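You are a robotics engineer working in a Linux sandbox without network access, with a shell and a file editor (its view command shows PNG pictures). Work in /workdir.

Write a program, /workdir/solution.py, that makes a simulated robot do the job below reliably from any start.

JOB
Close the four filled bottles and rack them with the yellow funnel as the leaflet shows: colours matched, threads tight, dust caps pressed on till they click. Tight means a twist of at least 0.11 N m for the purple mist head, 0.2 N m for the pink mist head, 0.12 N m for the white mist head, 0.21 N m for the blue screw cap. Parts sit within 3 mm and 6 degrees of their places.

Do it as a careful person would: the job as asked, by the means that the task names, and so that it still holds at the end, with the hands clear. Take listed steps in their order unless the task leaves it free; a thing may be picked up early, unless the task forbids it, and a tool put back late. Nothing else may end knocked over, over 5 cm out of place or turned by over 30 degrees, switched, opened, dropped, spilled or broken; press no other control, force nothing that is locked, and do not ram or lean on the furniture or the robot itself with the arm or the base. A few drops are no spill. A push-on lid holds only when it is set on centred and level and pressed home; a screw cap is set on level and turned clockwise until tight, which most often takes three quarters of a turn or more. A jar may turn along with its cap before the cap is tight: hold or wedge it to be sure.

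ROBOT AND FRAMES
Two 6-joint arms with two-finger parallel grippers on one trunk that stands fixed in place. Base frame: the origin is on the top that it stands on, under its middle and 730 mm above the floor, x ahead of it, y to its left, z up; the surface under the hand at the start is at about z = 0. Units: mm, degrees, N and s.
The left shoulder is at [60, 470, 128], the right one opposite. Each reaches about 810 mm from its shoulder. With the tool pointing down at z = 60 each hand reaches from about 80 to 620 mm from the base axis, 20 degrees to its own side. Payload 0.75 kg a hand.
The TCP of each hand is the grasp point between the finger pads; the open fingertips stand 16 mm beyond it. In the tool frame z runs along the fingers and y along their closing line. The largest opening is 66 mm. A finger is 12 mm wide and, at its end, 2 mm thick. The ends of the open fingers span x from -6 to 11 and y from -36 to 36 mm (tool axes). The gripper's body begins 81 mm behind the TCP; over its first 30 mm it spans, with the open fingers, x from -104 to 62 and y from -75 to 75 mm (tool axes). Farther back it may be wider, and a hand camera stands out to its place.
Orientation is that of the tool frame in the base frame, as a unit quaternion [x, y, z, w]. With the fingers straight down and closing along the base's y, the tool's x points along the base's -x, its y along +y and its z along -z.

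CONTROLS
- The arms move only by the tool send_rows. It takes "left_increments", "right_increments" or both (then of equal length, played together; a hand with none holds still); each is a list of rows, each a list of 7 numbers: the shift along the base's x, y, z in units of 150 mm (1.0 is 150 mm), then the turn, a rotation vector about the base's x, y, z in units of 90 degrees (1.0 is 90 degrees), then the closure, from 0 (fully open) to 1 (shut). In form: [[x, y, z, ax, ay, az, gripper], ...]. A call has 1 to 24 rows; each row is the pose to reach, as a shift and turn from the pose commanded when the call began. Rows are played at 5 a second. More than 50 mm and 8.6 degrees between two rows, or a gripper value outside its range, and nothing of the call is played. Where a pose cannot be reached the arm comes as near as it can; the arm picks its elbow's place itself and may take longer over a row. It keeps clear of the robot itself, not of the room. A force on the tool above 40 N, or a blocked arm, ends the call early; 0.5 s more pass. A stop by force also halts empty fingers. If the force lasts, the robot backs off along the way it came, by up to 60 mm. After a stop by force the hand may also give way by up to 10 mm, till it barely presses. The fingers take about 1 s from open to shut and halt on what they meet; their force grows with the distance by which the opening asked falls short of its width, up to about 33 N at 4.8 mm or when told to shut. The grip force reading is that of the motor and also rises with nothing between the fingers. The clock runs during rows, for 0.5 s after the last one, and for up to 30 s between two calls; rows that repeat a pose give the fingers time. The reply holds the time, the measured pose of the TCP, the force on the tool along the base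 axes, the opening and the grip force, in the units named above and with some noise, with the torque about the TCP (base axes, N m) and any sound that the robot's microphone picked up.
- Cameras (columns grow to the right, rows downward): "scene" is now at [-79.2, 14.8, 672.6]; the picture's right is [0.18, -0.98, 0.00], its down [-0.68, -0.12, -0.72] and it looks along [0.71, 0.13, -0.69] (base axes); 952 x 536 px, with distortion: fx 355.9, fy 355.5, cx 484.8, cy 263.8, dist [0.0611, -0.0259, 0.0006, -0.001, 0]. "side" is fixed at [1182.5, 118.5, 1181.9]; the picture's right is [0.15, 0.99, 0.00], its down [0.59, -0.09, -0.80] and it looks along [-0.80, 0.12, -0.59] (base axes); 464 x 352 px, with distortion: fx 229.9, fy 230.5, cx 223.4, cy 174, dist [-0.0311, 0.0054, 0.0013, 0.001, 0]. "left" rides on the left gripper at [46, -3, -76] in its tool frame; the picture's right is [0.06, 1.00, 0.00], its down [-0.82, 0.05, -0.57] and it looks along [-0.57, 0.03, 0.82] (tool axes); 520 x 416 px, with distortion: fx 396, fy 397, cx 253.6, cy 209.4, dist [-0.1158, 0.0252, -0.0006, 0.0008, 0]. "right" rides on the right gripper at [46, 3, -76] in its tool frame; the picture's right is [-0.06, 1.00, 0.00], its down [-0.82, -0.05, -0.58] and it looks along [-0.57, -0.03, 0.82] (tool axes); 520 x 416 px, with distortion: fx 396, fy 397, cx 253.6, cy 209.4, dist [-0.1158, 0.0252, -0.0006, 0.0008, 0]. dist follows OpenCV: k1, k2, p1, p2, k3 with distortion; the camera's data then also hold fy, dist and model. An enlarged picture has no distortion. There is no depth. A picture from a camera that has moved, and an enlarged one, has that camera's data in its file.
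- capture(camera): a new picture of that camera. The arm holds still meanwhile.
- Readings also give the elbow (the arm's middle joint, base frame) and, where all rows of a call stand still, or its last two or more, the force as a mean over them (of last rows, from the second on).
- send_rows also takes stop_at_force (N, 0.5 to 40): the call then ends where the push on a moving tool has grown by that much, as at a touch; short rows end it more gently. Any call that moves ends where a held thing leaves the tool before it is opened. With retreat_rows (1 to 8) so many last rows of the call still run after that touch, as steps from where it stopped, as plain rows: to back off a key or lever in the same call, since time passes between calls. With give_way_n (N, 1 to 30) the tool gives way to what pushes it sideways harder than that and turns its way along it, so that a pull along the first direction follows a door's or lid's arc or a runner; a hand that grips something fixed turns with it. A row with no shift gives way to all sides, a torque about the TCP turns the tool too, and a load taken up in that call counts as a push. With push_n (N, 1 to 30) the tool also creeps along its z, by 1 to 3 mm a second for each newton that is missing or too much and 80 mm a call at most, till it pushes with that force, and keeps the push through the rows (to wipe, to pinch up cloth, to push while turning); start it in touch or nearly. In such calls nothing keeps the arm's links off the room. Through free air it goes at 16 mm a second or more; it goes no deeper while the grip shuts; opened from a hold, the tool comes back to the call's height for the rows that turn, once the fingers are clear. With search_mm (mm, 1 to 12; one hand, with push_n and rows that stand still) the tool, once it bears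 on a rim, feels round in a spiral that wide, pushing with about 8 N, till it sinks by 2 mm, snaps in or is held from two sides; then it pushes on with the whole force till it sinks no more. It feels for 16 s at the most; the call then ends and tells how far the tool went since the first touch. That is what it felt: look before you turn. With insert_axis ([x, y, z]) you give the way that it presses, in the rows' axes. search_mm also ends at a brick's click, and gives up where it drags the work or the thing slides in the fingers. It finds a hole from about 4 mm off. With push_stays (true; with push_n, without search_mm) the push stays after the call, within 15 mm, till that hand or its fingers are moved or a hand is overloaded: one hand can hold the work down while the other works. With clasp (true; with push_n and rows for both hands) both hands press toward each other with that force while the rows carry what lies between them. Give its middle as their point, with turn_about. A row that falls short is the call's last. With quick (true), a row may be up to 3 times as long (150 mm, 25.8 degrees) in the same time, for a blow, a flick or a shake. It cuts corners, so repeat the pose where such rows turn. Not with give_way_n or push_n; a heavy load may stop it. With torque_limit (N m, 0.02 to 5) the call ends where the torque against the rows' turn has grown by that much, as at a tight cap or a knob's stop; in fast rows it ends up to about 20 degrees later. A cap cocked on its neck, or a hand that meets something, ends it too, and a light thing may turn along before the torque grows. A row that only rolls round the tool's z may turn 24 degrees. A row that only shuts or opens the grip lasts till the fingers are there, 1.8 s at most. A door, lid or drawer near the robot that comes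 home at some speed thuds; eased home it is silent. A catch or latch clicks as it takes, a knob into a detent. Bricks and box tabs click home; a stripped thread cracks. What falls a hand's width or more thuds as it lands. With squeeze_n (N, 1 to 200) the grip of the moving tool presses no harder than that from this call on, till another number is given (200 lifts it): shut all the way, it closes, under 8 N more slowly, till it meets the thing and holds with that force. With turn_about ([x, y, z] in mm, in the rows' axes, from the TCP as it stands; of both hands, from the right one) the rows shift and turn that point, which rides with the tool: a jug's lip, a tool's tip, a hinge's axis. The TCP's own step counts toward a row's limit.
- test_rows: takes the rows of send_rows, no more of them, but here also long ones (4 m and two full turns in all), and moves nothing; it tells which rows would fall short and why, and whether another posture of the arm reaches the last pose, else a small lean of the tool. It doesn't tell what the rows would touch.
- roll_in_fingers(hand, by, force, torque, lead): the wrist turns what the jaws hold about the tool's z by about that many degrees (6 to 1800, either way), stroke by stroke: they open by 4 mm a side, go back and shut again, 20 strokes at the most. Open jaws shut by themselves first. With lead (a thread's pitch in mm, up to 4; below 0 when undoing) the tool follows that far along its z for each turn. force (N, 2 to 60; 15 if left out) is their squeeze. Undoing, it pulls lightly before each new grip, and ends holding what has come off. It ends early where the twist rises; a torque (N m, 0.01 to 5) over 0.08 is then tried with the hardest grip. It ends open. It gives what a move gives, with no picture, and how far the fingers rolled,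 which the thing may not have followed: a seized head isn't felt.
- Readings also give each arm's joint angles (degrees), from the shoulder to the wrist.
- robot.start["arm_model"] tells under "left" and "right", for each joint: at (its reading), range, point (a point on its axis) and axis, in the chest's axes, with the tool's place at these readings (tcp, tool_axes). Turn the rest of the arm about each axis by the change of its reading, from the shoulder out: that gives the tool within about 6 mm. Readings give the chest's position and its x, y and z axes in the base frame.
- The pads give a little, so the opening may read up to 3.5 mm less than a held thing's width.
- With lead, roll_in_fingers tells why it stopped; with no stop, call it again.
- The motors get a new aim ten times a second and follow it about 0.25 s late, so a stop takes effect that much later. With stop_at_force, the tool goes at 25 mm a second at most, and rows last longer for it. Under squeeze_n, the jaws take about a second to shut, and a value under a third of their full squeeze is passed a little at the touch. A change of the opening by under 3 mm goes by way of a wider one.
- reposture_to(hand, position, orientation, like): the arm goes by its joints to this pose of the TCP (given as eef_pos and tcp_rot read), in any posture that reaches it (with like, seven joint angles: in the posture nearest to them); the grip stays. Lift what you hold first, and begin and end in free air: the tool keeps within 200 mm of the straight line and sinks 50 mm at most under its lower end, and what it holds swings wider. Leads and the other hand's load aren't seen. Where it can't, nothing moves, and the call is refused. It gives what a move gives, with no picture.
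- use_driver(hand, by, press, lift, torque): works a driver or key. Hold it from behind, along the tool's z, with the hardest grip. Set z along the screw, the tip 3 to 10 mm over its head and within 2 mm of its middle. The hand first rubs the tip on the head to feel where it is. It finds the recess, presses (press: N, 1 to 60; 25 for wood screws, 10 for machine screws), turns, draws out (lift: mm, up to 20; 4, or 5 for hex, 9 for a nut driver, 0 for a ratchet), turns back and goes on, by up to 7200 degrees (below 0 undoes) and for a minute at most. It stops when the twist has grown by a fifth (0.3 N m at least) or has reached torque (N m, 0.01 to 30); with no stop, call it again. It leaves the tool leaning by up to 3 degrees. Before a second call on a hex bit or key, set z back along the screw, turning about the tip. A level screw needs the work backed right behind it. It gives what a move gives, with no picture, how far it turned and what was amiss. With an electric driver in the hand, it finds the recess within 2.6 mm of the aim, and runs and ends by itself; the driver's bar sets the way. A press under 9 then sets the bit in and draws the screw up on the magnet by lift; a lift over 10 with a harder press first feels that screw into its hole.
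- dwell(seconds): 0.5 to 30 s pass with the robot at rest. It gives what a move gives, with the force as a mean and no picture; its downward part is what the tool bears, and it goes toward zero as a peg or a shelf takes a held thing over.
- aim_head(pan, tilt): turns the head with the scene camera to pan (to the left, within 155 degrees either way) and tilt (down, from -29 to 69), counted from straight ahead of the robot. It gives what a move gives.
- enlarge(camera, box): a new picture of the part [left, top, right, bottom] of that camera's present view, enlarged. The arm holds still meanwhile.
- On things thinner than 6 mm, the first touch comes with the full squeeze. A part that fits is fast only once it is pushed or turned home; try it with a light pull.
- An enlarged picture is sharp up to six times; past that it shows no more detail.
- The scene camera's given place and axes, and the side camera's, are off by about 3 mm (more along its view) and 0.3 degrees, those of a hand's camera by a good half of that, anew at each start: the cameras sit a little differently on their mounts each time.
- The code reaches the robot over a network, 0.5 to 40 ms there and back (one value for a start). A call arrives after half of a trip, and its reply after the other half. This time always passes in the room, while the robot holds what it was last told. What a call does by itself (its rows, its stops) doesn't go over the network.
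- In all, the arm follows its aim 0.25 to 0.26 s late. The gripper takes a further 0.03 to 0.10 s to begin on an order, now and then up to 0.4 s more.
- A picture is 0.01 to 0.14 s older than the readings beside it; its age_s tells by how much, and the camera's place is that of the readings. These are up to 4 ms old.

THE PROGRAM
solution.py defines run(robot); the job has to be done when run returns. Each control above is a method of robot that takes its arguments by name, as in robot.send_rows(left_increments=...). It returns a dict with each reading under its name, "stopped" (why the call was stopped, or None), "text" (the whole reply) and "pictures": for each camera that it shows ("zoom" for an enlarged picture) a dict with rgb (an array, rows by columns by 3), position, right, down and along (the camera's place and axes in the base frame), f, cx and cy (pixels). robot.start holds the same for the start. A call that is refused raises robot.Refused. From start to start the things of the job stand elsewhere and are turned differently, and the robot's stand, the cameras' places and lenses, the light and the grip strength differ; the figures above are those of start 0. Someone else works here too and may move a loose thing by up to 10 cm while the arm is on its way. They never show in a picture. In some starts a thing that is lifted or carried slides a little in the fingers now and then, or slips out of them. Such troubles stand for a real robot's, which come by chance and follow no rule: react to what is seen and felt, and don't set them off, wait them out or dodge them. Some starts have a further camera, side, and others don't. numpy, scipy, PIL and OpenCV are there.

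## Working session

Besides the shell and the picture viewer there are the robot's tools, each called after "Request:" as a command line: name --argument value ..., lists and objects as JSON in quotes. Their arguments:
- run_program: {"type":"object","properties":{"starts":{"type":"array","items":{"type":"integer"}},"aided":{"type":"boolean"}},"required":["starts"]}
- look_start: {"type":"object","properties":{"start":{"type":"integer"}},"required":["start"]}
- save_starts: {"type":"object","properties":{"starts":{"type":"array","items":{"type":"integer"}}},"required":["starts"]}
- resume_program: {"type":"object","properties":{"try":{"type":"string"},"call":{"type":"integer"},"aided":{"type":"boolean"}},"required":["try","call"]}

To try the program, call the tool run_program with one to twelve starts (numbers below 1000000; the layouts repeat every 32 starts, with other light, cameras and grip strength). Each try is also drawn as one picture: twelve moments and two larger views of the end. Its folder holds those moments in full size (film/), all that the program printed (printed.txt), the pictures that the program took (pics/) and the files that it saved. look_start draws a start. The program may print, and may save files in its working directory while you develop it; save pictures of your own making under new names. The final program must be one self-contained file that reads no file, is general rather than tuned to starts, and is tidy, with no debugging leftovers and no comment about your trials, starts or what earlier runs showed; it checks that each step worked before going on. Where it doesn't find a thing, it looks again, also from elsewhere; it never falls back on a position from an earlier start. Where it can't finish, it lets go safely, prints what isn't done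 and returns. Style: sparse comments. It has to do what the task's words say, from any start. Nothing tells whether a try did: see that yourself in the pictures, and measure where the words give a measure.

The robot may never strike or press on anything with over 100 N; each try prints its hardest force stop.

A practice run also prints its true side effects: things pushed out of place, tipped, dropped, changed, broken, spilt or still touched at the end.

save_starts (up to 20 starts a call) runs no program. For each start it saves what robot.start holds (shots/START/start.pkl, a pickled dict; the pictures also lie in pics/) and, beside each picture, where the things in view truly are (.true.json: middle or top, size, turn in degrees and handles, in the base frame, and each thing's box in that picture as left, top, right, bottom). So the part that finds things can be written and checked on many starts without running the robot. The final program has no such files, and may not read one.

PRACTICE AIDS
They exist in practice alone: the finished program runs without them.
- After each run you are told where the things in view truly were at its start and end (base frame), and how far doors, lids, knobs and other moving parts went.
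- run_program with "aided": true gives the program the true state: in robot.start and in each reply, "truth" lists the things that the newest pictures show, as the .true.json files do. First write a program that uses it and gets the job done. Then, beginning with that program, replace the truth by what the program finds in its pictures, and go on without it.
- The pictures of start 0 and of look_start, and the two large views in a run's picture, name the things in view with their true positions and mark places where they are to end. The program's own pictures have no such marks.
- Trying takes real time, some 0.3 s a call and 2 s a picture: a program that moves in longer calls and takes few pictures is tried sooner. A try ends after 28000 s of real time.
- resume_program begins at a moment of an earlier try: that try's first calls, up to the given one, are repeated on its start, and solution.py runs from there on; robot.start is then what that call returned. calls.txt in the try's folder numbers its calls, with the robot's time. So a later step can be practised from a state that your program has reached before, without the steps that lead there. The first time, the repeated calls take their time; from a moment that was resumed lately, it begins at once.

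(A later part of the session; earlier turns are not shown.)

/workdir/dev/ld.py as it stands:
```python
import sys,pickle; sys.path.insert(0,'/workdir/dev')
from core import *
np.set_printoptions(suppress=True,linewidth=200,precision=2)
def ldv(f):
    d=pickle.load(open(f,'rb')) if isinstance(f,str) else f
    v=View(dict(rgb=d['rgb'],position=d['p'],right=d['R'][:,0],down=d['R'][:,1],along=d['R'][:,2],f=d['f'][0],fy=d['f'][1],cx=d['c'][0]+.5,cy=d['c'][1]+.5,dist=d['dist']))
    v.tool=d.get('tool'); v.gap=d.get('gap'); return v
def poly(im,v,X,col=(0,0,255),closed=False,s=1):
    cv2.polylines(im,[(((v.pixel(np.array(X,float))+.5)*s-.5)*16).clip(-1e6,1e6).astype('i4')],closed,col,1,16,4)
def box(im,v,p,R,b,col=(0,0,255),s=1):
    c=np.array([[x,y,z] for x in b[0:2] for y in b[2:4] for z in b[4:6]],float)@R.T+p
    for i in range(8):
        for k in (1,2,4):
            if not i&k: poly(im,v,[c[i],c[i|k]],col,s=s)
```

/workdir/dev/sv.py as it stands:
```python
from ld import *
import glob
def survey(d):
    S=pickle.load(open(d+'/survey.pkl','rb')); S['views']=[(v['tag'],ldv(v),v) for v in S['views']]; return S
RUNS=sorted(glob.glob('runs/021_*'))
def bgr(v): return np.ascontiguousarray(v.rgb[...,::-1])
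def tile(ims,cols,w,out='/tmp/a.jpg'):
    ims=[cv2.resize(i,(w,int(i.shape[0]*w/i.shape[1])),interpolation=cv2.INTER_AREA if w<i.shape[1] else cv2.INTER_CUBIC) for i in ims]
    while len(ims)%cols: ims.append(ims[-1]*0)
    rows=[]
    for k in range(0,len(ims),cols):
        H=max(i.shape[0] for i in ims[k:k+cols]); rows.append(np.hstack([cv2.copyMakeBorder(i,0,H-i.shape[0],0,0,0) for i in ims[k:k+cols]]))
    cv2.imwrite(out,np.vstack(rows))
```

```bash
cd /workdir && cat src/45_find.py
```

```text
# ---------------------------------------------------------------- finding the parts

Fit = collections.namedtuple("Fit", "part paint edges seen")
GRID = vec(*itertools.product(range(100, 620, 4), range(-620, 460, 4), [0]))
# Where a part's foot goes, how far above that it is free, the part that it sits on, and its axis there.
Seat = collections.namedtuple("Seat", "p rise host axis", defaults=(0, None, UP))
HANGING = {HEAD: 22, FUNNEL: 68}
SINK = {HEAD: 4.5, SCREW_CAP: 4.5, DUST_CAP: 6}
SURE, LIKELY = 0.45, 0.2


def edge_places(view, part, u, du, paint, reach):
    """Where (mm outward) the picture has an edge near each point of a contour, and how clear it is."""
    pixels = np.median(norm(du))
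    reach = max(reach, 1.5 / pixels)
    count = min(int(reach * pixels / 0.6), 20) + 3
    steps = np.arange(-count, count + 1) * reach / (count - 3)
    U = u[:, None] + du[:, None] * steps[:, None]
    aside = du[:, None, ::-1] * (1, -1) * max(0.7, 1.5 / pixels)
    rgb = sample(view.soft, np.array([U - aside, U, U + aside])).mean(0)
    level = np.nan_to_num(rgb, nan=255).mean((1, 2))[:, None] + 20
    slope = norm(rgb[:, 3:-1] - rgb[:, 1:-3]) / level
    alike = sample(view.paint(part.colour), U, 0)[np.arange(len(u)), :, paint]
    favour = 0.3 + np.maximum(alike[:, :-4] - alike[:, 4:], 0)
    offset, height = peak(slope, steps[2:-2], reach * 0.8, 0.4, favour)
    return offset, ramp(height, 0.03, 0.1) * view.sees(u + du * offset[:, None])


def quality(fit):
    return fit.edges * (1 + fit.paint)


def looseness(shift, turn_by, R=np.eye(3)):
    """Information about a pose that is known to these millimetres and degrees along the axes R."""
    R = np.kron(np.eye(2), R)
    return R @ np.diag(np.r_[shift, rad(turn_by)] ** -2.0) @ R.T


def backed(X, eye, part, things):
    """Which points lie in line with a known thing of the part's colour."""
    far = X + (X - eye) * np.clip((X[..., 2:] - 9) / (eye[2] - X[..., 2:]), 0, 1)
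    over = np.zeros(X.shape[:-1], bool)
    for thing in things:
        loose = isinstance(thing, Part)
        if loose and thing.colour == part.colour or part.colour == "white" and not (loose and thing.shape in PLAIN_SHAPES):
            over |= thing.hides(far, eye, 0.5)
    return over


def roundness(cap, view, end):
    """How much better the outline of a lying cap fits a rounded than a sharp rim at one end."""
    radius, height, size = cap.shape.radius, cap.shape.height * (end > 0), view.scale(cap.p)
    slopes = np.gradient(cv2.GaussianBlur(view.soft, (0, 0), 0.7), axis=(0, 1))
    edges = np.sqrt(norm(np.concatenate(slopes, -1))).astype("f4")
    around = about(2, np.linspace(0, 2 * np.pi, 120))[:, :, 0] @ frame(cap.axis).T
    side = unit(np.cross(cap.axis, view.p - cap.p)) * (radius - 0.5)
    total = 0
    for rounding, sign in (1.5, 1), (0, -1):
        rings = [(rounding * (1 - np.cos(a)), rounding * (1 - np.sin(a))) for a in rad(range(0, 91, 15))] + [(0, 9)]
        u = view.pixel(np.concatenate([around * (radius - r) + cap.at(height - end * z) for r, z in rings]))
        drawn = cv2.polylines(np.zeros(edges.shape, "u1"), [cv2.convexHull((u * 16).astype("i4"))], True, 255, 1, cv2.LINE_AA, 4)
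        drawn = cv2.GaussianBlur(drawn.astype("f4"), (0, 0), 0.8)
        for corner in view.pixel(cap.at(height - end * 0.5) + np.array([side, -side])).clip(0, view.size - 1):
            patches = [cv2.getRectSubPix(image, (int(size * width),) * 2, tuple(corner))
                       for image, width in ((edges, 4.8), (drawn, 3))]
            total += sign * cv2.matchTemplate(*patches, cv2.TM_CCOEFF_NORMED).max()
    return total


def hollowness(cap, view, end):
    """How plainly an inner rim shows at one end of a cap."""
    around = about(2, np.linspace(0, 2 * np.pi, 40))[:, :, 0] @ frame(cap.axis).T * cap.shape.radius
    rings = cap.at(cap.shape.height * (end > 0)) + around * np.linspace(0.55, 0.92, 7)[:, None, None]
    tones = sample(view.tones, view.pixel(rings), 0)
    return np.median(norm(tones[2:] - tones[:-2]).max(0))


class Finder(Looker):
    def seat(self, part):
        """Where the leaflet has the part; None if what it goes on is not ready."""
        if part.shape in SINK:
            name, height, rise = {DUST_CAP: (part.colour + " mist head", 92, 13), SCREW_CAP: ("refill bottle", -7.5, 7.5),
                                  HEAD: (part.colour + "-banded bottle", -79.5, 79.5)}[part.shape]
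            host = self.parts[name]
            return Seat(host.at(height % host.shape.height), rise, host) if host in self.done else None
        floor = 10 if part.shape is FUNNEL else 8
        return Seat(self.rack.point(4, RACK_HOLES[part.colour][0], floor), 32 - floor)

    def stand_holes(self, part):
        height = HANGING.get(part.shape)
        return [Seat(self.board.point(40, y, height), 94 - height) for y in STAND_HOLES if height]

    def berths(self, part):
        """The seats in which a part is sunk in something else."""
        seat = self.seat(part) if part.name in dict(WANTED) else None
        sinks = {0, SINK.get(part.shape, 0)} if seat else ()
        return self.stand_holes(part) + [seat._replace(p=seat.p - UP * sink, rise=seat.rise + sink) for sink in sinks]

    def berth(self, part):
        near = [seat for seat in self.berths(part) if norm(seat.p - part.p) < 8 and part.axis[2] > 0.97]
        return min(near, key=lambda seat: norm(seat.p - part.p), default=None)

    def neighbours(self, part):
        return self.fixtures + [self.leaflet] + [other for other in self.placed() if other.name != part.name]

    def sights(self, part, views, spread=0.0):
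        """The views that show some of a part, each with the known things in line with it."""
        centre, size = part.at(part.shape.height / 2), part.shape.height / 2 + part.shape.radius + spread
        probes = part.middle() + BALL[::3] * part.shape.radius
        return [(view, [thing for thing in self.neighbours(part) if thing.hides(2 * centre - view.p, view.p, size)])
                for view in views if view.sees(view.pixel(probes)).any()]

    def outline_in(self, sight, part, p, axis, which=slice(None)):
        view, things = sight
        X, across, weight, paint = part.shape.contour(p, axis, view.p, which)
        u = view.pixel(X)
        weight = weight * view.sees(u)
        live = weight > 0
        for thing in things:
            weight[live] *= ~thing.hides(X[live], view.p, 1.0 if isinstance(thing, Part) else -1.0)
        return X, across, u, view.pixel(X + across) - u, weight, paint

    def paint_score(self, part, p, axis, sights, reach, most=200):
        """How well the part's colours end at its contour, for many poses at once; and how much of it is seen."""
        which = np.flatnonzero(part.shape.marks[:, 7])
        which = which[::-(-len(which) // most)]
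        paints = np.unique(part.shape.marks[which, 7])
        got = seen = np.zeros(p.shape[:-1] + paints.shape)
        for view, things in sights:
            X, _, u, du, weight, paint = self.outline_in((view, things), part, p, axis, which)
            both = np.array([u - du * (reach + 1.7 * (paint == LIQUID)[..., None]), u + du * reach])
            inside, outside = np.take_along_axis(sample(view.paint(part.colour), both, 0), paint[None, ..., None], -1)[..., 0]
            if part.colour == "white":
                outside = outside * ramp(np.abs(np.subtract(*sample(view.tones, both, 0)[..., 0])), 0.4, 0.1)
            contrast = np.where(backed(X, view.p, part, things) & (paint == OWN), inside * 0.3, inside - outside * 0.8)
            weight = weight[..., None] * (paint[..., None] == paints) / len(which) * 2
            got, seen = got + (weight * contrast[..., None]).sum(-2), seen + weight.sum(-2)
        score = np.maximum(got / (seen + 0.2 / len(paints)), 0.02).prod(-1) ** (1 / len(paints))
        return score * (1 if part.shape.opaque else 1.3), seen.sum(-1)

    def refine(self, part, sights, prior, pivot, reaches=(3, 2, 1.2, 0.8)):
        """Fits a part's contour to the edges in the pictures; the prior is about its point at height 'pivot'."""
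        centre, axis, moved = part.at(pivot), part.axis, np.zeros(6)
        share = 0.0
        for reach in reaches:
            rows = []
            for sight in sights:
                X, across, u, du, weight, paint = self.outline_in(sight, part, centre - axis * pivot, axis)
                k = weight > 0.25
                if k.sum() > 5:
                    offset, clear = edge_places(sight[0], part, u[k], du[k], paint[k], reach)
                    noise = np.hypot(0.35, 0.7 / norm(du[k]))
                    rows.append(np.c_[offset, noise, weight[k], clear, across[k], np.cross(X[k] - centre, across[k])])
            if not rows:
                break
            rows = np.concatenate(rows)
            offset, noise, weight, clear = rows[:, :4].T
            step, _, miss = robust_step(rows[:, 4:], offset, np.maximum(reach / 2, noise), prior, -moved,
                                        noise * 2 / np.sqrt(weight * clear + 1e-9))
            centre, axis, moved = centre + step[:3], turn(step[3:]) @ axis, moved + step
            share = np.sum(weight * clear * (np.abs(miss) < noise)) / weight.sum()
        part = part.moved(centre - axis * pivot, axis)
        paint, seen = self.paint_score(part, part.p, part.axis, sights, 1.8)
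        return Fit(part, float(paint), share, float(seen))

    def floor(self, shape, X):
        on_mat = (np.abs(self.board.own(X)[..., :2]) < (75, 220)).all(-1)
        on_rack = (np.abs(self.rack.own(X)[..., :2]) < (36, 161)).all(-1) & (shape in PLAIN_SHAPES)
        return 8.0 * on_mat + 32.0 * on_rack

    def resting(self, shape, middle, axis):
        """The feet of parts that rest with their middles over these points."""
        p = middle - axis * shape.middle
        skin = p[..., None, :] + shape.skin @ flip(frame(axis))
        return p - UP * (skin[..., 2] - self.floor(shape, skin)).min(-1)[..., None]

    def refit(self, part, sights, reaches=(3, 2, 1.2, 0.8)):
        """Refines the pose of a part that stands, lies or leans."""
        tilt = angle_between(part.axis, UP)
        prior = (looseness((6, 6, 0.5), (0.15, 0.15, 1)) if tilt < 3 or tilt > 177 else
                 looseness((6, 6, 1), (2, 2, 20)) if abs(tilt - 90) < 3 else looseness((6, 6, 2), (10, 10, 20)))
        return self.refine(part, sights, prior, part.shape.middle, reaches)

    def relocate(self, part, view):
        """The best fit for a part within some millimetres of where it is thought to be."""
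        sights = self.sights(part, [view], 10)
        shifts = [vec(x, y, 0) for x in range(-8, 9, 4) for y in range(-8, 9, 4) if x * x + y * y < 90]
        fits = [self.refit(part.moved(part.p + shift, part.axis), sights) for shift in shifts]
        return max(fits, key=lambda fit: quality(fit) - 0.01 * norm(fit.part.middle() - part.middle()))

    def pose_near(self, part, spot, views):
        """The best pose in which a part may rest near a spot."""
        shape, fits = part.shape, []
        sights = self.sights(part.moved(spot - UP * shape.middle, UP), views, 15)
        for tilt in shape.tilts:
            free = 0 < tilt < 180
            count = 150 if free else 50
            poses = np.c_[self.random.normal(spot[:2], 1 + shape.radius / 4, (count, 2)),
                          np.full(count, rad(tilt)), self.random.uniform(-np.pi, np.pi, count)]
            for reach, least in (4, 0.12), (3, 0.2), (2, 0.25), (1.5, 0.25):
                axis = (about(2, poses[:, 3]) @ about(1, poses[:, 2]))[..., 2]
                p = self.resting(shape, poses[:, :3] * (1, 1, 0), axis)
                score = self.paint_score(part, p, axis, sights, reach, 50)[0]
                best = np.argsort(-score)[:6]
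                if score[best[0]] < least:
                    break
                jitter = vec(0.6, 0.6, 0.02 * (free and tilt != 90), 0.06) * reach
                poses = np.r_[poses[best], self.random.normal(poses[best], jitter, (count // 12, 6, 4)).reshape(-1, 4)]
            else:
                fits.append(self.refit(part.moved(p[best[0]], axis[best[0]]), sights))
                if tilt == 0 and fits[0].paint > 0.6 and fits[0].edges > 0.75:
                    break
        return max(fits, key=self.merit, default=None)

    def merit(self, fit):
        part = fit.part
        skin = part.p + part.shape.skin @ frame(part.axis).T
        inside = 0 if self.berth(part) else min(thing.distance(skin).min() for thing in self.neighbours(part))
        upright = angle_between(part.axis, UP) < 3
        return fit.paint * fit.edges * ramp(inside, -5, -2.5) * (1 if upright else 0.9)

    def spots(self, part, views, cells, count):
        """Places where blobs of the part's colour line up in the pictures."""
        shape = part.shape
        X = cells + UP * (self.floor(shape, cells) + (shape.middle if shape.tilts[0] == 0 else 10))[:, None]
        got, seen = np.zeros(len(X)), np.zeros(len(X))
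        for view in views:
            maps = view.paint(part.colour)
            if part.colour == "white":
                maps = maps * ramp(view.tones[..., :1], -0.7, 0.5)
            _, maps, liquid = cv2.split(cv2.resize(maps, None, fx=0.25, fy=0.25, interpolation=cv2.INTER_AREA))
            if not shape.opaque:
                maps = np.maximum(liquid, maps * cv2.GaussianBlur(liquid, (0, 0), 3) * 2.5)
            u = view.pixel(X)
            k = np.flatnonzero(view.sees(u))
            k = k[~self.hidden(X[k], view.p)]
            k = k[~backed(X[k], view.p, part, self.neighbours(part) if shape.opaque else [])]
            if len(k):
                size = np.median(view.scale(X[k])) * shape.marks[:, 0].max() / 4
                blob = cv2.GaussianBlur(maps, (0, 0), size * 0.5) - cv2.GaussianBlur(maps, (0, 0), size * 1.6)
                got[k] += sample(blob, (u[k] - 1.5) / 4, 0)
                seen[k] += 1
        score = got / (seen + 0.7)
        score[score < 0.06] = -np.inf
        return X[best_apart(score, X, shape.marks[:, 0].max() + 8, count)]

    def candidates(self, part, views, cells):
        for seat in self.berths(part):
            taken = any(norm(other.p - seat.p) < 8 for other in self.placed())
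            if norm(cells[:, :2] - seat.p[:2]).min() < 10 and not taken:
                seated = part.moved(seat.p, UP)
                yield self.refit(seated, self.sights(seated, views))
        yield None
        for spot in self.spots(part, views, cells, 6):
            yield self.pose_near(part, spot, views)

    def search(self, parts, views, cells=GRID):
        """Gives the parts that show in the pictures their poses, the clearest first."""
        for enough in SURE, LIKELY:
            fits = []
            for part in (part for part in parts if part.p is None):
                best = 0
                for fit in self.candidates(part, views, cells):
                    if fit:
                        fits.append((self.merit(fit), part, fit.part))
                        best = max(best, fits[-1][0])
                    if best > SURE or best > LIKELY and part.shape is HEAD and not fit:
                        break
            for merit, part, found in sorted(fits, key=lambda fit: -fit[0]):
                if part.p is None and merit > LIKELY * 0.7 and all(norm(other.p - found.p) > 8 for other in self.placed()):
                    fit = self.refit(found, self.sights(found, views), (1.2, 0.8))
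                    if self.merit(fit) > (LIKELY if self.berth(found) else enough):
                        part.p, part.axis, part.merit = fit.part.p, fit.part.axis, self.merit(fit)

    def nearer_arm(self, X):
        return min(self.arms, key=lambda arm: norm(arm.shoulder - X) + 40 * (arm is self.left))

    def look_at(self, target, distance, way=UP, arm=None):
        arm = arm or self.nearer_arm(target)
        self.park(self.other(arm))
        self.vantage(arm, target, distance, way)
        return self.look(arm)

    def overviews(self):
        middle = (self.rack.p + self.board.p) / 2
        return [self.overview(middle + (50, y, 40), 800) for y in (-170, 260)]

    def round_of_looks(self):
        for arm, x, y, way in ((self.right, -70, -60, (-0.15, -0.25, 1)), (self.right, -70, -240, (0.25, 0, 1)),
                               (self.right, 100, -150, (0.05, 0, 1)), (self.right, 100, 70, (0, -0.2, 1)),
                               (self.left, -60, 160, (0, 0.3, 1)), (self.left, 20, 280, (0.2, 0.1, 1)),
                               (self.left, 90, 160, (-0.1, 0.1, 1))):
            try:
                yield self.look_at(self.board.point(x, y, 0), 360, vec(*way), arm)
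            except Trouble:
                continue

    def survey(self):
        for arm in self.arms:
            self.glide(arm, self.parking(arm), DOWN, 200, rest=False)
        self.find_fixtures()
        views = self.overviews() + list(self.round_of_looks())
        self.search(self.parts.values(), views)
        for part in self.wanted:
            if part.p is None or part.merit < 0.3 and not self.berth(part):
                self.find(part, views)

    def find(self, part, views=()):
        """Looks for a part, first where it was, then from the head, then from everywhere, and last from nearby."""
        views, last, part.ends_known = list(views), part.p, False

        def looks():
            if last is not None:
                yield [self.look_at(last * (1, 1, 0), 330)]
            for _ in range(2):
                for arm in self.arms:
                    self.park(arm)
                yield self.overviews()
                yield from ([view] for view in self.round_of_looks())

        for new in looks():
            views += new
            part.p = None
            self.search([part], views)
            if part.p is not None and part.merit < SURE:
                views.append(self.look_at(part.middle(), 240, unit(self.nearer_arm(part.p).shoulder - part.p) * 0.3 + UP))
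                part.p = None
                self.search([part], views)
            if part.p is not None:
                return
        raise Trouble("the %s was not found" % part.name)

    def follow_rack(self, view):
        rack, before = self.rack, self.rack.pose
        racked = [(part, rack.own(part.p)) for part in self.placed() if self.seated(part)]

        def fit():
            X = rack.edges[:, 0]
            shown = np.mean(view.sees(view.pixel(X)) & ~self.hidden(X, view.p))
            return fit_fixtures(view, [rack], (5, 3, 2, 2), 0.01, lambda X: self.hidden(X, view.p))[0], shown

        share, shown = fit()
        if shown > 0.35 and share < 0.3 * shown:
            self.find_fixture(self.scene_view(), rack, np.arange(-112, 113, 8) + before[0])
            share, shown = fit()
        if share < max(0.2, 0.4 * shown) or norm((rack.pose - before) * (1, 1, 150)) < 0.5:
            rack.place(before)
        for part, own in racked:
            part.p = rack.point(*own)

    def seated(self, part):
        """Whether the part is on the seat that the leaflet gives it."""
        berth = self.berth(part)
        return bool(berth) and abs(self.rack.own(berth.p)[0]) < 20 and all(part is not arm.held for arm in self.arms)

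    def glance(self):
        """Checks from the head whether the rack or a loose part has moved."""
        view = self.overview((self.rack.p + self.board.p) / 2 + (20, 0, 30), 800)
        self.follow_rack(view)
        for part in self.placed():
            if self.berth(part) or any(part is arm.held for arm in self.arms):
                continue
            fit = self.refit(part, self.sights(part, [view]), (2, 1))
            if fit.seen > 0.7 and fit.paint < 0.15:
                old = part.p, part.axis
                part.p = None
                self.search([part], [view], GRID[norm(GRID - old[0] * (1, 1, 0)) < 140])
                if part.p is None:
                    part.p, part.axis = old
                else:
                    part.ends_known = False

    def confirm(self, part, view):
        """Checks in a view that a part is where it is thought to be, and corrects that."""
        fit = self.relocate(part, view)
        if quality(fit) < 0.55:
            raise Lost("the %s is not where it should be" % part.name)
        part.p, part.axis = fit.part.p, fit.part.axis

    def tell_ends(self, cap):
        """Looks at a cap from nearby, and turns its axis round if that points to the open end."""
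        by_outline = cap.shape is DUST_CAP and abs(cap.axis[2]) < 0.6
        ways = {end: unit(cap.axis * end + UP * 1.1) for end in (1, -1)}
        end = max(ways, key=lambda end: cap.axis[2] * end - self.hidden(cap.middle() + cap.axis * end * 8,
                                                                         cap.middle() + ways[end] * 240, [cap]))
        view = self.look_at(cap.middle(), 240, unit(UP - cap.axis * cap.axis[2]) if by_outline else ways[end])
        self.confirm(cap, view)
        view = self.zoom(self.nearer_arm(cap.middle()), view, cap.middle(), 52)
        seen = self.refit(cap, self.sights(cap, [view]), (1.5, 1, 0.6, 0.4)).part
        self.dbg = (roundness(seen, view, 1), roundness(seen, view, -1), hollowness(seen, view, end), end)  # DEV
        if (roundness(seen, view, 1) < roundness(seen, view, -1) if by_outline else
                (hollowness(seen, view, end) > 0.15) == (end > 0)):
            cap.p, cap.axis = cap.at(cap.shape.height), -cap.axis
        cap.ends_known = True
```

```bash
cd /workdir && cat src/60_job.py dev/tr.py dev/xa.py dev/xc.py
```

```text
# ---------------------------------------------------------------- the job

TIGHT = {"purple mist head": 0.11, "pink mist head": 0.2, "white mist head": 0.12, "blue screw cap": 0.21}
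STEPS = [["purple-banded bottle", "pink-banded bottle", "white-banded bottle", "refill bottle"], ["yellow funnel"],
         [colour + " mist head" for colour in COLOURS], ["blue screw cap"], [colour + " dust cap" for colour in COLOURS]]
CAPS = DUST_CAP, SCREW_CAP


class Job(Handler):
    def free_places(self, part, count):
        """Free places on the mat, the roomiest first."""
        places = vec(*[self.board.point(x, y, 8) for x in (-45, -20, 10, 40) for y in range(-180, 181, 20)
                       if x < 0 or y > 70])
        others = [thing for thing in self.neighbours(part) if thing is not self.rack]
        free = clearance(places[:, None] + UP * vec(35, 90)[:, None], 0, others, 150, False) - part.shape.radius
        worth = np.where(free > 10, free - 0.1 * norm(places - part.p), -np.inf)
        return places[best_apart(worth, places, 60, count)]

    def standing_seats(self, part, count=6):
        if part.shape in HANGING:
            return [seat for seat in self.stand_holes(part) if part.shape.radius <
                    min(thing.distance(seat.p * (1, 1, 0) + UP * 125) for thing in self.neighbours(part))]
        return [Seat(p) for p in self.free_places(part, count)]

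    def lying_seats(self, part):
        for place, heading in itertools.product(self.free_places(part, 4), rad([90, 135, 45, 180, 225, 270, 0, 315])):
            axis = about(2, heading)[:, 0]
            yield Seat(self.resting(part.shape, place, axis), axis=axis)

    def first_plan(self, part, seats, then=lambda part: True):
        """The first of the seats that a hand can take the part to, and from which the next move can be made."""
        picks = list(self.picks(part))
        for seat in seats if picks else ():
            plan = self.plan(part, seat, picks)
            if plan and then(part.moved(seat.p, seat.axis)):
                return plan, seat
        return None

    def set_aside(self, part, plan, seat):
        self.pick(part, plan)
        self.put(plan.arm, lambda: seat)
        self.let_go(plan.arm)
        part.p, part.axis = seat.p, seat.axis
        part.ends_known &= seat.axis[2] < 0.5
        self.withdraw(plan.arm, part)
        self.confirm(part, self.look(plan.arm))

    def stand_up(self, cap):
        """Stands a cap that lies or is upside down on its open end; tells whether that could be done."""
        for _ in range(6):
            if not cap.ends_known:
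                self.tell_ends(cap)
            if angle_between(cap.axis, UP) < 50:
                return True
            way = (self.first_plan(cap, self.standing_seats(cap))
                   or self.first_plan(cap, self.lying_seats(cap), lambda c: self.first_plan(c, self.standing_seats(c, 2))))
            if way is None:
                return False
            self.set_aside(cap, *way)
        return False

    def bring(self, part):
        """Takes a part to its seat; gives the hand, which still holds it."""
        if part.shape in CAPS and not self.stand_up(part):
            raise Trouble("no hand can stand the %s up" % part.name)
        plan = self.plan(part, self.seat(part))
        if plan is None:
            way = self.first_plan(part, self.standing_seats(part), lambda moved: self.plan(moved, self.seat(part)))
            if way is None:
                raise Trouble("no hand can take the %s" % part.name)
            self.set_aside(part, *way)
            return self.bring(part)
        self.pick(part, plan)
        self.put(plan.arm, lambda: self.seat(part))
        return plan.arm

    def install(self, part):
        arm = self.nearer_arm(part.p)
        if part.shape is DUST_CAP or not self.seated(part):
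            arm = self.bring(part)
            if part.shape is DUST_CAP:
                self.press_home(arm, part)
            self.let_go(arm)
            part.p, part.axis = self.seat(part).p - UP * SINK[DUST_CAP] * (part.shape is DUST_CAP), UP
        elif part.name not in TIGHT:
            self.done.add(part)
            return
        if part.name in TIGHT:
            arm = self.screw(arm, part)
        self.withdraw(arm, part)
        self.glance()
        self.confirm(part, self.look(arm))
        self.done.add(part)

    def press_home(self, arm, part):
        self.heard = ""
        for force in 8, 14, 20, 26, 32:
            self.bear(arm, -UP * force)
            if "click" in self.heard:
                return

    def screwing_pose(self, arm, part, roll):
        p, R = grasp_pose(part.p, UP, HOLDS[part.shape][0], 0.0, 0.0)
        q = arm.joints_for(p, R)[0]
        q, room = arm.joints_for(p, about(2, q[5] - rad(roll)) @ R)
        return arm.true(q) + (room,)

    def screw(self, arm, part):
        bottle, hold, need = self.seat(part).host, HOLDS[part.shape][0], TIGHT[part.name]
        P, R, room = self.screwing_pose(arm, part, 0)
        near = norm(arm.pose()[0] - P) < 20
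        if not near or angle_between(arm.pose()[1][:, 2], -UP) > 4:
            if near:
                self.withdraw(arm, part)
            if room < rad(3):
                arm = self.other(arm)
            self.park(self.other(arm))
            P, R, room = self.screwing_pose(arm, part, -165)
            arm.closure = 1 - opening(hold) / 66
            self.travel(arm, arm.joints_for(P + UP * BACK, R)[0])
            self.look(arm)
            self.glide(arm, P, R, 60)
        arm.hold = hold

        def level():
            R = arm.pose()[1]
            return swing(R[:, 2], -UP) @ R

        lean, pivot, tight = 3.0, bottle.at(8), False
        side = self.rack.R[:, 1] * (-1 if bottle.shape is REFILL else 1)
        for stroke in range(5):
            if stroke:
                P[2] = arm.pose()[0][2]
                self.bear(arm, np.zeros(3), arm.joints_for(P, level())[0])
                self.fingers(arm, hold.width + 13)
            self.roll(arm, -165)
            self.settle(arm, P, level(), 1.2)
            self.fingers(arm, 0, squeeze_n=200 if need > 0.15 else 25)
            if arm.gap < hold.width - 4:
                raise Trouble("the fingers did not close on the %s" % part.name)
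            self.bear(arm, -UP * 17)
            if stroke < 2:
                to = 45 if stroke else 165
                tight = self.roll(arm, to, 22, (to + 165) / 120, torque_limit=need + 0.04)
            while arm.q[5] < rad(135) and not tight:
                T = turn(np.cross(UP, side) * rad(lean))
                P[2] = arm.pose()[0][2]
                self.bear(arm, -UP * 15, arm.joints_for(pivot + T @ (P - pivot), T @ level())[0])
                tight = self.roll(arm, np.degrees(arm.q[5]) + 30, 6, 0.25, torque_limit=need + 0.04)
                if abs(arm.torque[2]) > 0.09:
                    lean = min(lean + 1.5, 8)
            if tight:
                break
        P[2] = arm.pose()[0][2]
        self.bear(arm, np.zeros(3), arm.joints_for(P, level())[0])
        self.settle(arm, P, level(), 1.2)
        self.let_go(arm)
        part.p = self.seat(part).p - UP * SINK[part.shape]
        if not tight:
            raise Trouble("the %s did not get tight" % part.name)
        return arm

    def recover(self, part):
        """Gets the hands free after a mishap."""
        for arm in self.arms:
            if arm.held:
                for seat in self.standing_seats(part)[:3] + [arm.origin]:
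                    try:
                        self.put(arm, lambda: seat)
                        break
                    except Lost:
                        break
                    except Trouble:
                        continue
            if arm.hold and arm.gap < opening(arm.hold) - 3:
                self.let_go(arm)
            if arm.hold and arm.pose()[0][2] < 200:
                self.withdraw(arm, part)

    def persist(self, action, part):
        for attempt in range(4):
            try:
                return action(part)
            except Trouble as trouble:
                print("%s; trying again" % trouble)
                self.recover(part)
                if isinstance(trouble, Lost):
                    self.find(part)
        raise Trouble("the %s could not be put in place" % part.name)

    def work(self):
        self.survey()
        for step in STEPS:
            for part in self.wanted:
                if part.shape in CAPS and part not in self.done and angle_between(part.axis, UP) > 50:
                    self.persist(self.stand_up, part)
            for name in step:
                self.persist(self.install, self.parts[name])
        for arm in self.arms:
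            self.park(arm)



# ======== dev tracer
import os, traceback
class Abort(Exception): pass
def r1(v,n=1): return '['+' '.join(('%.*f'%(n,x)).replace('-0.0','0.0') for x in np.ravel(v))+']'
class Tr(Job):
    LIMIT=3600; SKIP=()
    def __init__(s,robot):
        s.f=open('out.txt','w'); s.T0=time.time(); s.nv=0; s.off=np.zeros(3); s.tag=''; s.depth=0; os.makedirs('v',exist_ok=True)
        super().__init__(robot)
    def say(s,*a): print('%d|%.0f'%(len(s.robot.log),s.reply['t']),*a,file=s.f,flush=True)
    def call(s,control,**kw):
        if time.time()-s.T0>s.LIMIT: raise Abort('wall limit')
        r=super().call(control,**kw)
        known=('t:','left','right','chest','head pan')
        extra=' / '.join(l for l in r['text'].split('\n') if l.strip() and not l.startswith(known))
        if control=='send_rows' and (r['stopped'] or 'sound' in extra.lower() or 'hear' in extra.lower()): s.say('  !!',r['stopped'],'|',extra[:160])
        return r
    def err(s,P):
        t=s.robot.truth.get(P.name)
        if t is None or P.p is None: return '(no truth)'
        return 'e%s t%.0f/%.0f'%(r1(P.at(P.shape.height/2)-vec(*t['centre'])-s.off,0),angle_between(P.axis,UP),t.get('tilt',0))
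    def dump(s,v,cam):
        s.nv+=1; v.id=s.nv
        d=dict(png=cv2.imencode('.png',v.rgb)[1],p=v.p,R=v.R,f=v.f,c=v.c,dist=v.dist,blocked=np.packbits(v.blocked>0),camera=cam,tag=s.tag,call=len(s.robot.log),casts=dict(s.casts),
          fit=getattr(v,'fit',None),off=s.off,truth=dict(s.robot.truth),poses=[f.pose for f in (s.rack,s.board,s.leaflet)],done=[P.name for P in s.done],
          parts={n:(P.p,P.axis,P.merit) for n,P in s.parts.items()},
          arms=[dict(q=a.q,gap=a.gap,errors=a.errors,mount_p=a.mount_p,mount_R=a.mount_R,grip=a.grip,hold=a.hold and tuple(a.hold),held=a.held and a.held.name) for a in s.arms])
        pickle.dump(d,open('v/%03d.pkl'%s.nv,'wb'))
    def look(s,arm):
        v=super().look(arm); s.dump(v,arm.name)
        if not v.fit[3] and v.fit[1]>20: s.say('  v%d weak landmark fit %d/%d %.2f'%(v.id,*v.fit[:3]))
        return v
    def zoom(s,arm,view,c,w):
        v=super().zoom(arm,view,c,w); s.dump(v,arm.name if arm else 'scene'); return v
    def find_fixtures(s):
        super().find_fixtures(); t=s.robot.truth
        yb=round((s.rack.p[1]+90)/50)*50-90; s.off=s.rack.p-(210,yb,0); s.say('fixtures',r1(s.rack.pose,2),r1(s.board.pose,2),r1(s.leaflet.pose,2))
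    def survey(s):
        s.tag='survey'; super().survey()
        s.say('survey w%.0f'%(time.time()-s.T0),' | '.join('%s%s %s'%(P.name[:3],P.name.split()[-1][0].upper(),'MISSING' if P.p is None else '%.2f %s'%(P.merit,s.err(P) if P in s.wanted else '')) for P in s.parts.values()))
    def find(s,P,views=()):
        s.tag='find '+P.name; s.say(' find',P.name,'merit %.2f'%P.merit,'v%d'%s.nv); super().find(P,views); s.say(' found',P.name,'%.2f'%P.merit,s.err(P),'v%d'%s.nv)
    def glance(s):
        b={P:P.p for P in s.placed()}; r=s.rack.pose; tag=s.tag; s.tag='glance'; super().glance(); s.tag=tag
        if norm(s.rack.pose-r)>0: s.say('  glance v%d rack moved'%s.nv,r1((s.rack.pose-r)*(1,1,57.3)))
        for P,p in b.items():
            if P not in s.done and P.p is not None and not s.seated(P) and not any(P is a.held for a in s.arms) and (P.p is None or norm(P.p-p)>1): s.say('  glance v%d'%s.nv,P.name,'moved',None if P.p is None else r1(P.p-p),s.err(P))
    def pick(s,P,pl):
        s.tag='pick '+P.name; s.say('PICK',P.name,r1(P.p,0),r1(P.axis),pl.arm.name,'tilt %.0f low %.1f skew %d cost %.0f'%(np.degrees(pl.tilt),pl.hold.low,pl.hold.skew,pl.cost),'w%.0f'%(time.time()-s.T0)); super().pick(P,pl)
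    def relocate(s,P,v):
        fit=super().relocate(P,v); s.say('  fit v%d %.2f*%.2f moved %s'%(s.nv,fit.paint,fit.edges,r1(fit.part.middle()-P.middle())),s.err(fit.part)); return fit
    def fingers(s,arm,gap,**kw):
        super().fingers(arm,gap,**kw)
        if gap==0: s.say('  shut gap %.1f F%s'%(arm.gap,r1(arm.force,0)))
    def check_grip(s,arm,v):
        P=arm.held; g=arm.grip; slid=super().check_grip(arm,v); fit,fits=s.dbg
        s.say('  grip v%d %.2f*%.2f%s gap %.1f dmid %s daxis %.1f'%(v.id,fit.paint,fit.edges,'' if fit is fits[0] else ' ALT(%.2f)'%quality(fits[0]),arm.gap,r1(arm.grip[0]-g[0]+(arm.grip[1]-g[1])*P.shape.middle),angle_between(g[1],arm.grip[1])),s.err(P)); return slid
    def aim(s,arm,seat_of,R):
        s.tag='aim '+arm.held.name; h=seat_of().host; b=h and h.p; out=super().aim(arm,seat_of,R)
        if h: s.say('  host moved',r1(h.p-b),s.err(h))
        return out
    def lower(s,arm,p,R,hs):
        m=arm.pose()[0]-p; left=super().lower(arm,p,R,hs); s.say('  lower from',r1(m),'to',r1(arm.pose()[0]-p),'F',r1(arm.force,0)); return left
    def bear(s,arm,push,q=None,rows=2):
        r=super().bear(arm,push,q,rows)
        if s.tag.startswith('press'): s.say('  bear',r1(push,0),'z %.1f F'%arm.pose()[0][2],r1(arm.force,0))
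        return r
    def press_home(s,arm,P):
        s.tag='press '+P.name; s.say('  press z %.1f'%arm.pose()[0][2]); r=super().press_home(arm,P); s.tag=''; return r
    def roll(s,arm,to,*a,**kw):
        r=super().roll(arm,to,*a,**kw)
        if kw: p,R=arm.pose(); s.say('   roll %.0f z %.1f lean %.1f Tz %.2f F%s'%(np.degrees(arm.q[5]),p[2],angle_between(R[:,2],-UP),arm.torque[2],r1(arm.force,0)),r or '')
        return r
    def screw(s,arm,P):
        s.tag='screw '+P.name; s.say(' SCREW',P.name,'w%.0f'%(time.time()-s.T0))
        if 'screw' in s.SKIP: return arm
        return super().screw(arm,P)
    def confirm(s,P,v):
        return super().confirm(P,v)
    def withdraw(s,arm,P):
        s.tag='confirm '+P.name; return super().withdraw(arm,P)
    def tell_ends(s,P):
        s.tag='ends '+P.name; a=P.axis; super().tell_ends(P); s.say(' ends',P.name,'v%d'%s.nv,'FLIP' if a@P.axis<0 else 'keep',r1(P.axis),r1(s.dbg,2),s.err(P))
    def set_aside(s,P,pl,seat):
        s.say('ASIDE',P.name,'to',r1(seat.p,0),r1(seat.axis)); return super().set_aside(P,pl,seat)
    def recover(s,P):
        s.say('RECOVER',traceback.format_exc().splitlines()[-1][11:200]); s.tag='recover'; super().recover(P)
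    def persist(s,action,P):
        try: return super().persist(action,P)
        except Trouble as e:
            s.say('GAVE UP',e); s.failed=getattr(s,'failed',0)+1
            if P.p is None or 'bottle' in P.name or s.failed>2: raise
def trace(robot,cls=Tr):
    robot=Rec(robot).fill(); B=cls(robot)
    try: B.work(); B.say('FINISHED w%.0f'%(time.time()-B.T0))
    except BaseException as e:
        B.say('EXC',repr(e),*['%s:%d'%(f.name,f.lineno) for f in traceback.extract_tb(e.__traceback__)][-7:])
    B.f.close(); robot.save()
class X(Tr):
    LIMIT=3600
def run(robot): trace(robot,X)
class X(Tr):
    LIMIT=1500
    def tr(s,*names):
        return ' '.join('%s%s t%d y%d'%(n.split()[1][0],r1(s.robot.truth[n]['centre'],0),s.robot.truth[n]['tilt'],s.robot.truth[n]['yaw']) for n in names)
    def rim_pose(s,arm,c,axis,R):
        R=swing(R@arm.grip[1],axis)@R
        return c-R@(arm.grip[0]+arm.grip[1]*72*(arm.held.shape is HEAD)),R
    def swoop(s,arm,mouth,R,side,tilt,out,dip,sweep):
        P=arm.held; r=P.shape.radius-1.1; T=rad(tilt); H=s.seat(P).host
        pose=lambda o,d,t: s.rim_pose(arm,mouth+side*o-UP*d,UP*np.cos(t)+side*np.sin(t),R)
        def rep():
            c=P.at(72*(P.shape is HEAD))-mouth
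            return '(%.1f %.1f %.1f F%.0f bt%d)'%(c@side,c@np.cross(UP,side),c[2],arm.force[2],s.robot.truth[H.name]['tilt'])
        p,Q=pose(out,-(r*np.sin(T)+2),T); s.glide(arm,p,Q,60); s.settle(arm,p,Q,0.8,2,arm.grip[0]+arm.grip[1]*72*(P.shape is HEAD)); o=[rep()]
        d=0.33*r*np.sin(T)+dip
        s.straight(arm,*pose(out,d,T),30,free=False); o.append(rep())
        s.straight(arm,*pose(-sweep,d+2.0,T*0.8),20,free=False); o.append(rep())
        if (P.at(72*(P.shape is HEAD))-mouth)[2]<-0.8 or True:
            s.straight(arm,*pose(0,5,0),20,free=False); o.append(rep())
        return ' '.join(o)
    def trials(s,P,n):
        pl=s.plan(P,s.seat(P)); s.pick(P,pl); arm=pl.arm; seat=s.seat(P); H=seat.host
        at,R=s.place_pose(arm,seat,arm.pose()[1]); at,R=s.place_pose(arm,seat,turn(YAWS[:,None]*UP)@R)
        cost,q=s.pose_costs(arm,P.moved(seat.p,UP),at,R,arm.hold,seat.rise+14,H,0.3); k=np.argmin(cost+norm(q-arm.q)*1.5)
        s.travel(arm,arm.joints_for(at[k]+UP*(seat.rise+14),R[k])[0]); so=lambda:s.seat(P)
        p,R=s.aim(arm,so,R[k])
        if P.shape is HEAD:
            s.hover(arm,p+UP*(seat.rise+4),R,1.5); s.glide(arm,p+UP*21.5,R,60); p,R=s.aim(arm,so,R)
        g=np.random.default_rng(int(s.rack.p[0]*1000)%9999)
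        for i in range(n+6):
            e=about(2,g.uniform(0,7))[:,0]*g.choice([0.8,1.5,2.0])*(i<n)
            tilt=g.choice([7,10] if P.shape is HEAD else [10,14]); dip=g.choice([0.3,1.2]); sweep=g.choice([2.5,4.5])
            side=unit(np.cross(R[:,1],UP))*g.choice([-1,1])
            o=s.swoop(arm,H.at(H.shape.height)+e,R,side,tilt,2.2,dip,sweep)
            T=s.robot.truth; dz=T[P.name]['centre'][2]-P.shape.height/2+72*(P.shape is HEAD)-H.shape.height-8
            s.say('TRIAL',P.name[:4],'e %.1f %.1f'%(e@side,e@np.cross(UP,side)),'tilt',tilt,'dip',dip,'sw',sweep,'OK' if dz<-2.6 else 'NO','dz %.1f'%dz,o)
            if i>=n-1 and dz<-2.6: break
            s.glide(arm,p+UP*21.5,R,60); p,R=s.aim(arm,so,R)
        s.straight(arm,p,R,30); s.let_go(arm); P.p=s.seat(P).p
        return arm
    def grips(s,arm,P,variants):
        H=s.seat(P).host; names=(H.name,P.name); w=HOLDS[P.shape][0].width
        P0,R,room=s.screwing_pose(arm,P,0)
        if angle_between(arm.pose()[1][:,2],-UP)>4: s.withdraw(arm,P); s.glide(arm,*[s.screwing_pose(arm,P,np.degrees(arm.q[5]))[:2]][0])
        level=lambda: swing(arm.pose()[1][:,2],-UP)@arm.pose()[1]
        s.roll(arm,-120); s.settle(arm,P0,level(),1.0)
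        gaps=[]
        for f in 5,10,15,20,25,200:
            s.fingers(arm,0,squeeze_n=f); gaps.append(arm.gap)
        s.say('GAPS',P.name,gaps)
        s.fingers(arm,0,squeeze_n=20); s.bear(arm,-UP*12); s.roll(arm,-60,22,0.5); s.bear(arm,np.zeros(3)); s.fingers(arm,w+13)
        sunk=0.5
        for i,(dz,f) in enumerate(variants):
            Pq=P0+UP*(dz-sunk)
            s.roll(arm,-120+(i%3)*100); s.settle(arm,Pq,level(),0.8); s.fingers(arm,0,squeeze_n=f); g0=arm.gap; z0=arm.pose()[0][2]
            s.bear(arm,-UP*15)
            side=s.rack.R[:,1]*(-1 if H.shape is REFILL else 1); pivot=H.at(8); T=turn(np.cross(UP,side)*rad(7)); Pz=Pq*(1,1,0)+UP*arm.pose()[0][2]
            s.bear(arm,-UP*15,arm.joints_for(pivot+T@(Pz-pivot),T@level())[0])
            s.roll(arm,np.degrees(arm.q[5])+30,10,0.25); sunk+=0.25; a=s.tr(*names); g1=arm.gap; z1=arm.pose()[0][2]
            s.straight(arm,Pq,level(),60,free=False); s.bear(arm,np.zeros(3)); b=vec(*s.robot.truth[P.name]['centre'])
            s.fingers(arm,w+13); d=norm((vec(*s.robot.truth[P.name]['centre'])-b)[:2]); t=s.robot.truth[H.name]['tilt']
            s.say('GRIP',P.name[:4],'dz',dz,'f',f,'gap',g0,g1,'slid %.1f'%(z0-z1),'HOOK' if d>2.9 and t>=3 else 'free','d %.0f t%d'%(d,t),a)
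        s.roll(arm,0); s.withdraw(arm,P)
    def work(s):
        s.survey()
        for n in 'purple-banded bottle','refill bottle': s.persist(s.install,s.parts[n])
        P=s.parts['purple mist head']; arm=s.trials(P,9); s.grips(arm,P,[(0,200),(11.5,200),(0,22),(6,200)]*2)
        P=s.parts['blue screw cap']; arm=s.trials(P,8); s.grips(arm,P,[(0,200),(-5,200),(0,20),(5,200)]*2)
def run(robot): trace(robot,X)
```

```bash
cd /workdir && ls runs | tail -20 && cat dev/hk.py dev/tt.py dev/lg.py dev/vv.py && grep -n -A14 "SCREW purple" runs/024_*69*/out.txt | cut -c1-170 | head -60
```

```text
023_start19
023_start31
023_start4
023_start6
023_start8
024_start64
024_start66
024_start68
024_start69
024_start75
024_start76
024_start78
024_start82
024_start83
024_start95
025_start109
025_start111
025_start112
025_start96
025_start98
import pickle,sys,glob,numpy as np
for run in sorted(glob.glob('runs/%s_start*'%sys.argv[1])):
    try: st,log,ex=pickle.load(open(run+'/log.pkl','rb'))
    except: continue
    out=[]
    for i in range(1,len(log)):
        n,kw,r=log[i]; r0=log[i-1][2]
        if n!='send_rows': continue
        h='left' if 'left_increments' in kw else 'right'
        g0=None
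        for j in range(i-1,0,-1):
            if h+'_finger_gap' in log[j][2]: g0=log[j][2][h+'_finger_gap']; r0=log[j][2]; break
        if g0 and r[h+'_finger_gap']-g0>6 and g0<27 and g0>15:
            p=np.array(r[h+'_eef_pos'])
            T={x['name']:x for x in r.get('truth',[])}; T0={x['name']:x for x in r0.get('truth',[])}
            c=[k for k in T if k in T0 and ('mist' in k or 'cap' in k) and 'centre' in T[k] and np.hypot(*(np.array(T0[k]['centre'])-p)[:2])<16 and abs(T0[k]['centre'][2]-p[2])<50]
            for k in c[-1:]:
                d=np.hypot(*(np.array(T[k]['centre'])-T0[k]['centre'])[:2])
                out.append('%d:%s%s g%.1f d%.0f t%d%s'%(i+1,k[:2],k.split()[1][0],g0,d,T[k]['tilt'],'!!' if d>2.9 else ''))
    print(run[-2:],' | '.join(out))
import pickle,sys,glob,numpy as np
from scipy.spatial.transform import Rotation
run=sorted(glob.glob('runs/%s_start%s'%tuple(sys.argv[1].split(':'))))[-1]
st,log,ex=pickle.load(open(run+'/log.pkl','rb'))
names=sys.argv[4].split(',')
for i in range(int(sys.argv[2]),min(int(sys.argv[3]),len(log))+1):
    n,kw,r=log[i-1]
    if n!='send_rows': print(i,n); continue
    h='left' if 'left_increments' in kw else 'right'
    rows=np.array(kw[h+'_increments'])
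    t=[x for x in r.get('truth',[]) if any(k in x['name'] for k in names)]
    f=lambda v,n=0:' '.join('%.*f'%(n,x) for x in v)
    print(i,h[0],len(rows),'d',f(rows[-1][:6]*([150]*3+[90]*3)),'| p',f(r[h+'_eef_pos'],1),'q6 %.0f'%r[h+'_joint angles'][6],'F',f(r[h+'_wrist_force']),'Tz %.2f gap %.1f'%(r[h+'_torque'][2],r[h+'_finger_gap']),'|',' ; '.join('%s %s t%s y%s'%(x['name'][:3],f(x['centre']),x.get('tilt'),x.get('yaw',x.get('turn'))) for x in t),'STOP' if r['stopped'] else '')
import sys,pickle,numpy as np
np.set_printoptions(suppress=True,linewidth=220,precision=1)
st,log,ex=pickle.load(open(sys.argv[1]+'/log.pkl','rb')); a,b=int(sys.argv[2]),int(sys.argv[3]); h=sys.argv[4] if len(sys.argv)>4 else 'right'
for i in range(a,b+1):
    n,kw,r=log[i-1]
    if n in('capture','enlarge'): print(i,n); continue
    rows=np.array(kw.get(h+'_increments',[[0]*7]))
    known=('t:','left','right','chest','head pan')
    print(i,'%.1f'%r['t'],len(rows),(rows[-1]*([150]*3+[90]*3+[1])).round(1).tolist(),{k:v for k,v in kw.items() if 'incr' not in k} or '','p',r[h+'_eef_pos'],'q',np.delete(r[h+'_joint angles'],2)[3:],'F',r[h+'_wrist_force'],'Tz',r[h+'_torque'][2],'gap',r[h+'_finger_gap'],' / '.join(l for l in r['text'].split('\n') if not l.startswith(known))[:100])
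from ld import *
import glob,time,os
from sv import tile,bgr
def rd(run): return run if '/' in run else sorted(glob.glob('runs/%s_start%s'%tuple(run.split(':'))))[-1]
_st={}
def load(run,i,cls=Job,B=None):
    run=rd(run); d=pickle.load(open(run+'/v/%03d.pkl'%i,'rb'))
    if run not in _st: _st[run]=pickle.load(open(run+'/log.pkl','rb'))[0]
    class Fake: start=_st[run]
    B=B or cls(Fake())
    for f,p in zip((B.rack,B.board,B.leaflet),d['poses']): f.place(p)
    for n,(p,a,m) in d['parts'].items(): P=B.parts[n]; P.p,P.axis,P.merit=p,a,m
    B.done={B.parts[n] for n in d['done']}
    for a,x in zip(B.arms,d['arms']):
        a.q,a.gap,a.errors,a.mount_p,a.mount_R,a.grip=(x[k] for k in('q','gap','errors','mount_p','mount_R','grip')); a.hold=x['hold'] and Hold(*x['hold'][:len(Hold._fields)]); a.held=x['held'] and B.parts[x['held']]
    d['rgb']=cv2.imdecode(d['png'],1); v=ldv(d); v.blocked=np.unpackbits(d['blocked'])[:v.blocked.size].reshape(v.blocked.shape).astype('f4')
    B.casts=dict(d['casts']); B.balance(v,d['camera']); v.d=d; v.tag=d['tag']; v.arm=[a for a in B.arms if a.name==d['camera']][0] if d['camera']!='scene' else None
    return B,v
def truth(v,n):
    t=v.d['truth'].get(n); return t and (vec(*t['centre'])+v.d['off'],t['tilt'])
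def draw(im,v,part,u0=0,s=1,r=10):
    X,m,wt,pa=part.shape.contour(part.p,part.axis,v.p)
    for x,k,q in zip((v.pixel(X)-u0)*s,wt,pa):
        if k>.1 and np.abs(x).max()<5000: cv2.circle(im,(int(x[0]*16),int(x[1]*16)),r,[(255,255,0),(0,0,255),(0,255,0)][q],-1,16,4)
def show(B,v,names=(),label='',gain=1):
    im=np.clip(bgr(v)*float(gain),0,255).astype('u1')
    for P in B.placed():
        if P.name in names or names=='all': draw(im,v,P)
    cv2.putText(im,label,(3,14),0,.5,(0,255,255),1); return im
def crop(v,part,w=240,on=True,half=None,label=''):
    c=part.at(part.shape.height/2 if part.shape is not HEAD else 88); u=v.pixel(c); h=(half or max(part.shape.radius*1.7,part.shape.height*.6*(part.shape is not HEAD),24))*v.scale(c); s=w/2/h
    im=cv2.warpAffine(bgr(v),np.array([[s,0,w/2-u[0]*s],[0,s,w/2-u[1]*s]]),(w,w),flags=cv2.INTER_CUBIC)
    if on: draw(im,v,part,u-h,s,12)
    cv2.putText(im,label,(3,12),0,.42,(0,255,255),1); return im
if __name__=='__main__':
    ims=[]
    for a in sys.argv[2:]:
        r,s,ids=a.split(':')
        for i in ids.split(','):
            B,v=load(r+':'+s,int(i)); n=v.tag.split(' ',1)[-1]; ims.append(show(B,v,[n],'%s:%s %s'%(s,i,v.tag)))
    c=int(sys.argv[1]); tile(ims,c,min(520,1500//c))
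73:247|369  SCREW purple mist head w760
74-250|374   shut gap 19.6 F[0 2 -0]
75-252|378    roll 164 z 108.0 lean 0.1 Tz 0.04 F[2 5 11] 
76-258|387   shut gap 19.5 F[-0 -0 1]
77-260|391    roll 45 z 105.0 lean 0.5 Tz 0.13 F[4 6 19] 
78-262|395    roll 76 z 105.6 lean 3.0 Tz 0.11 F[-4 -9 9] 
79-264|399    roll 105 z 104.7 lean 5.0 Tz 0.18 F[-2 -2 18] 
80-266|403    roll 134 z 104.7 lean 6.2 Tz 0.17 F[-2 -6 15] 
81-268|407    roll 164 z 104.0 lean 7.8 Tz 0.21 F[-3 -10 17] 
82-275|418   shut gap 19.3 F[2 6 2]
83-278|421   !! stopped in row 3 (right hand): the torque grew by the amount asked; the commanded pose is now the measured one | stopped in row 3 (right hand): the torque
84-278|421    roll -158 z 104.0 lean 8.2 Tz -0.19 F[-1 -3 1] stopped in row 3 (right hand): the torque grew by the amount asked; the commanded pose is now the measured on
85-285|427   fit v72 0.51*0.90 moved [-0.8 -1.4 -0.1] e[-1 -1 -0] t0/0
86-285|427 PICK pink mist head [404 -251 22] [0.0 0.0 1.0] right tilt 0 low 74.5 skew 0 cost 30 w865
87-290|439   fit v74 0.72*0.52 moved [-0.4 -0.6 0.0] e[0 -0 0] t0/0
```

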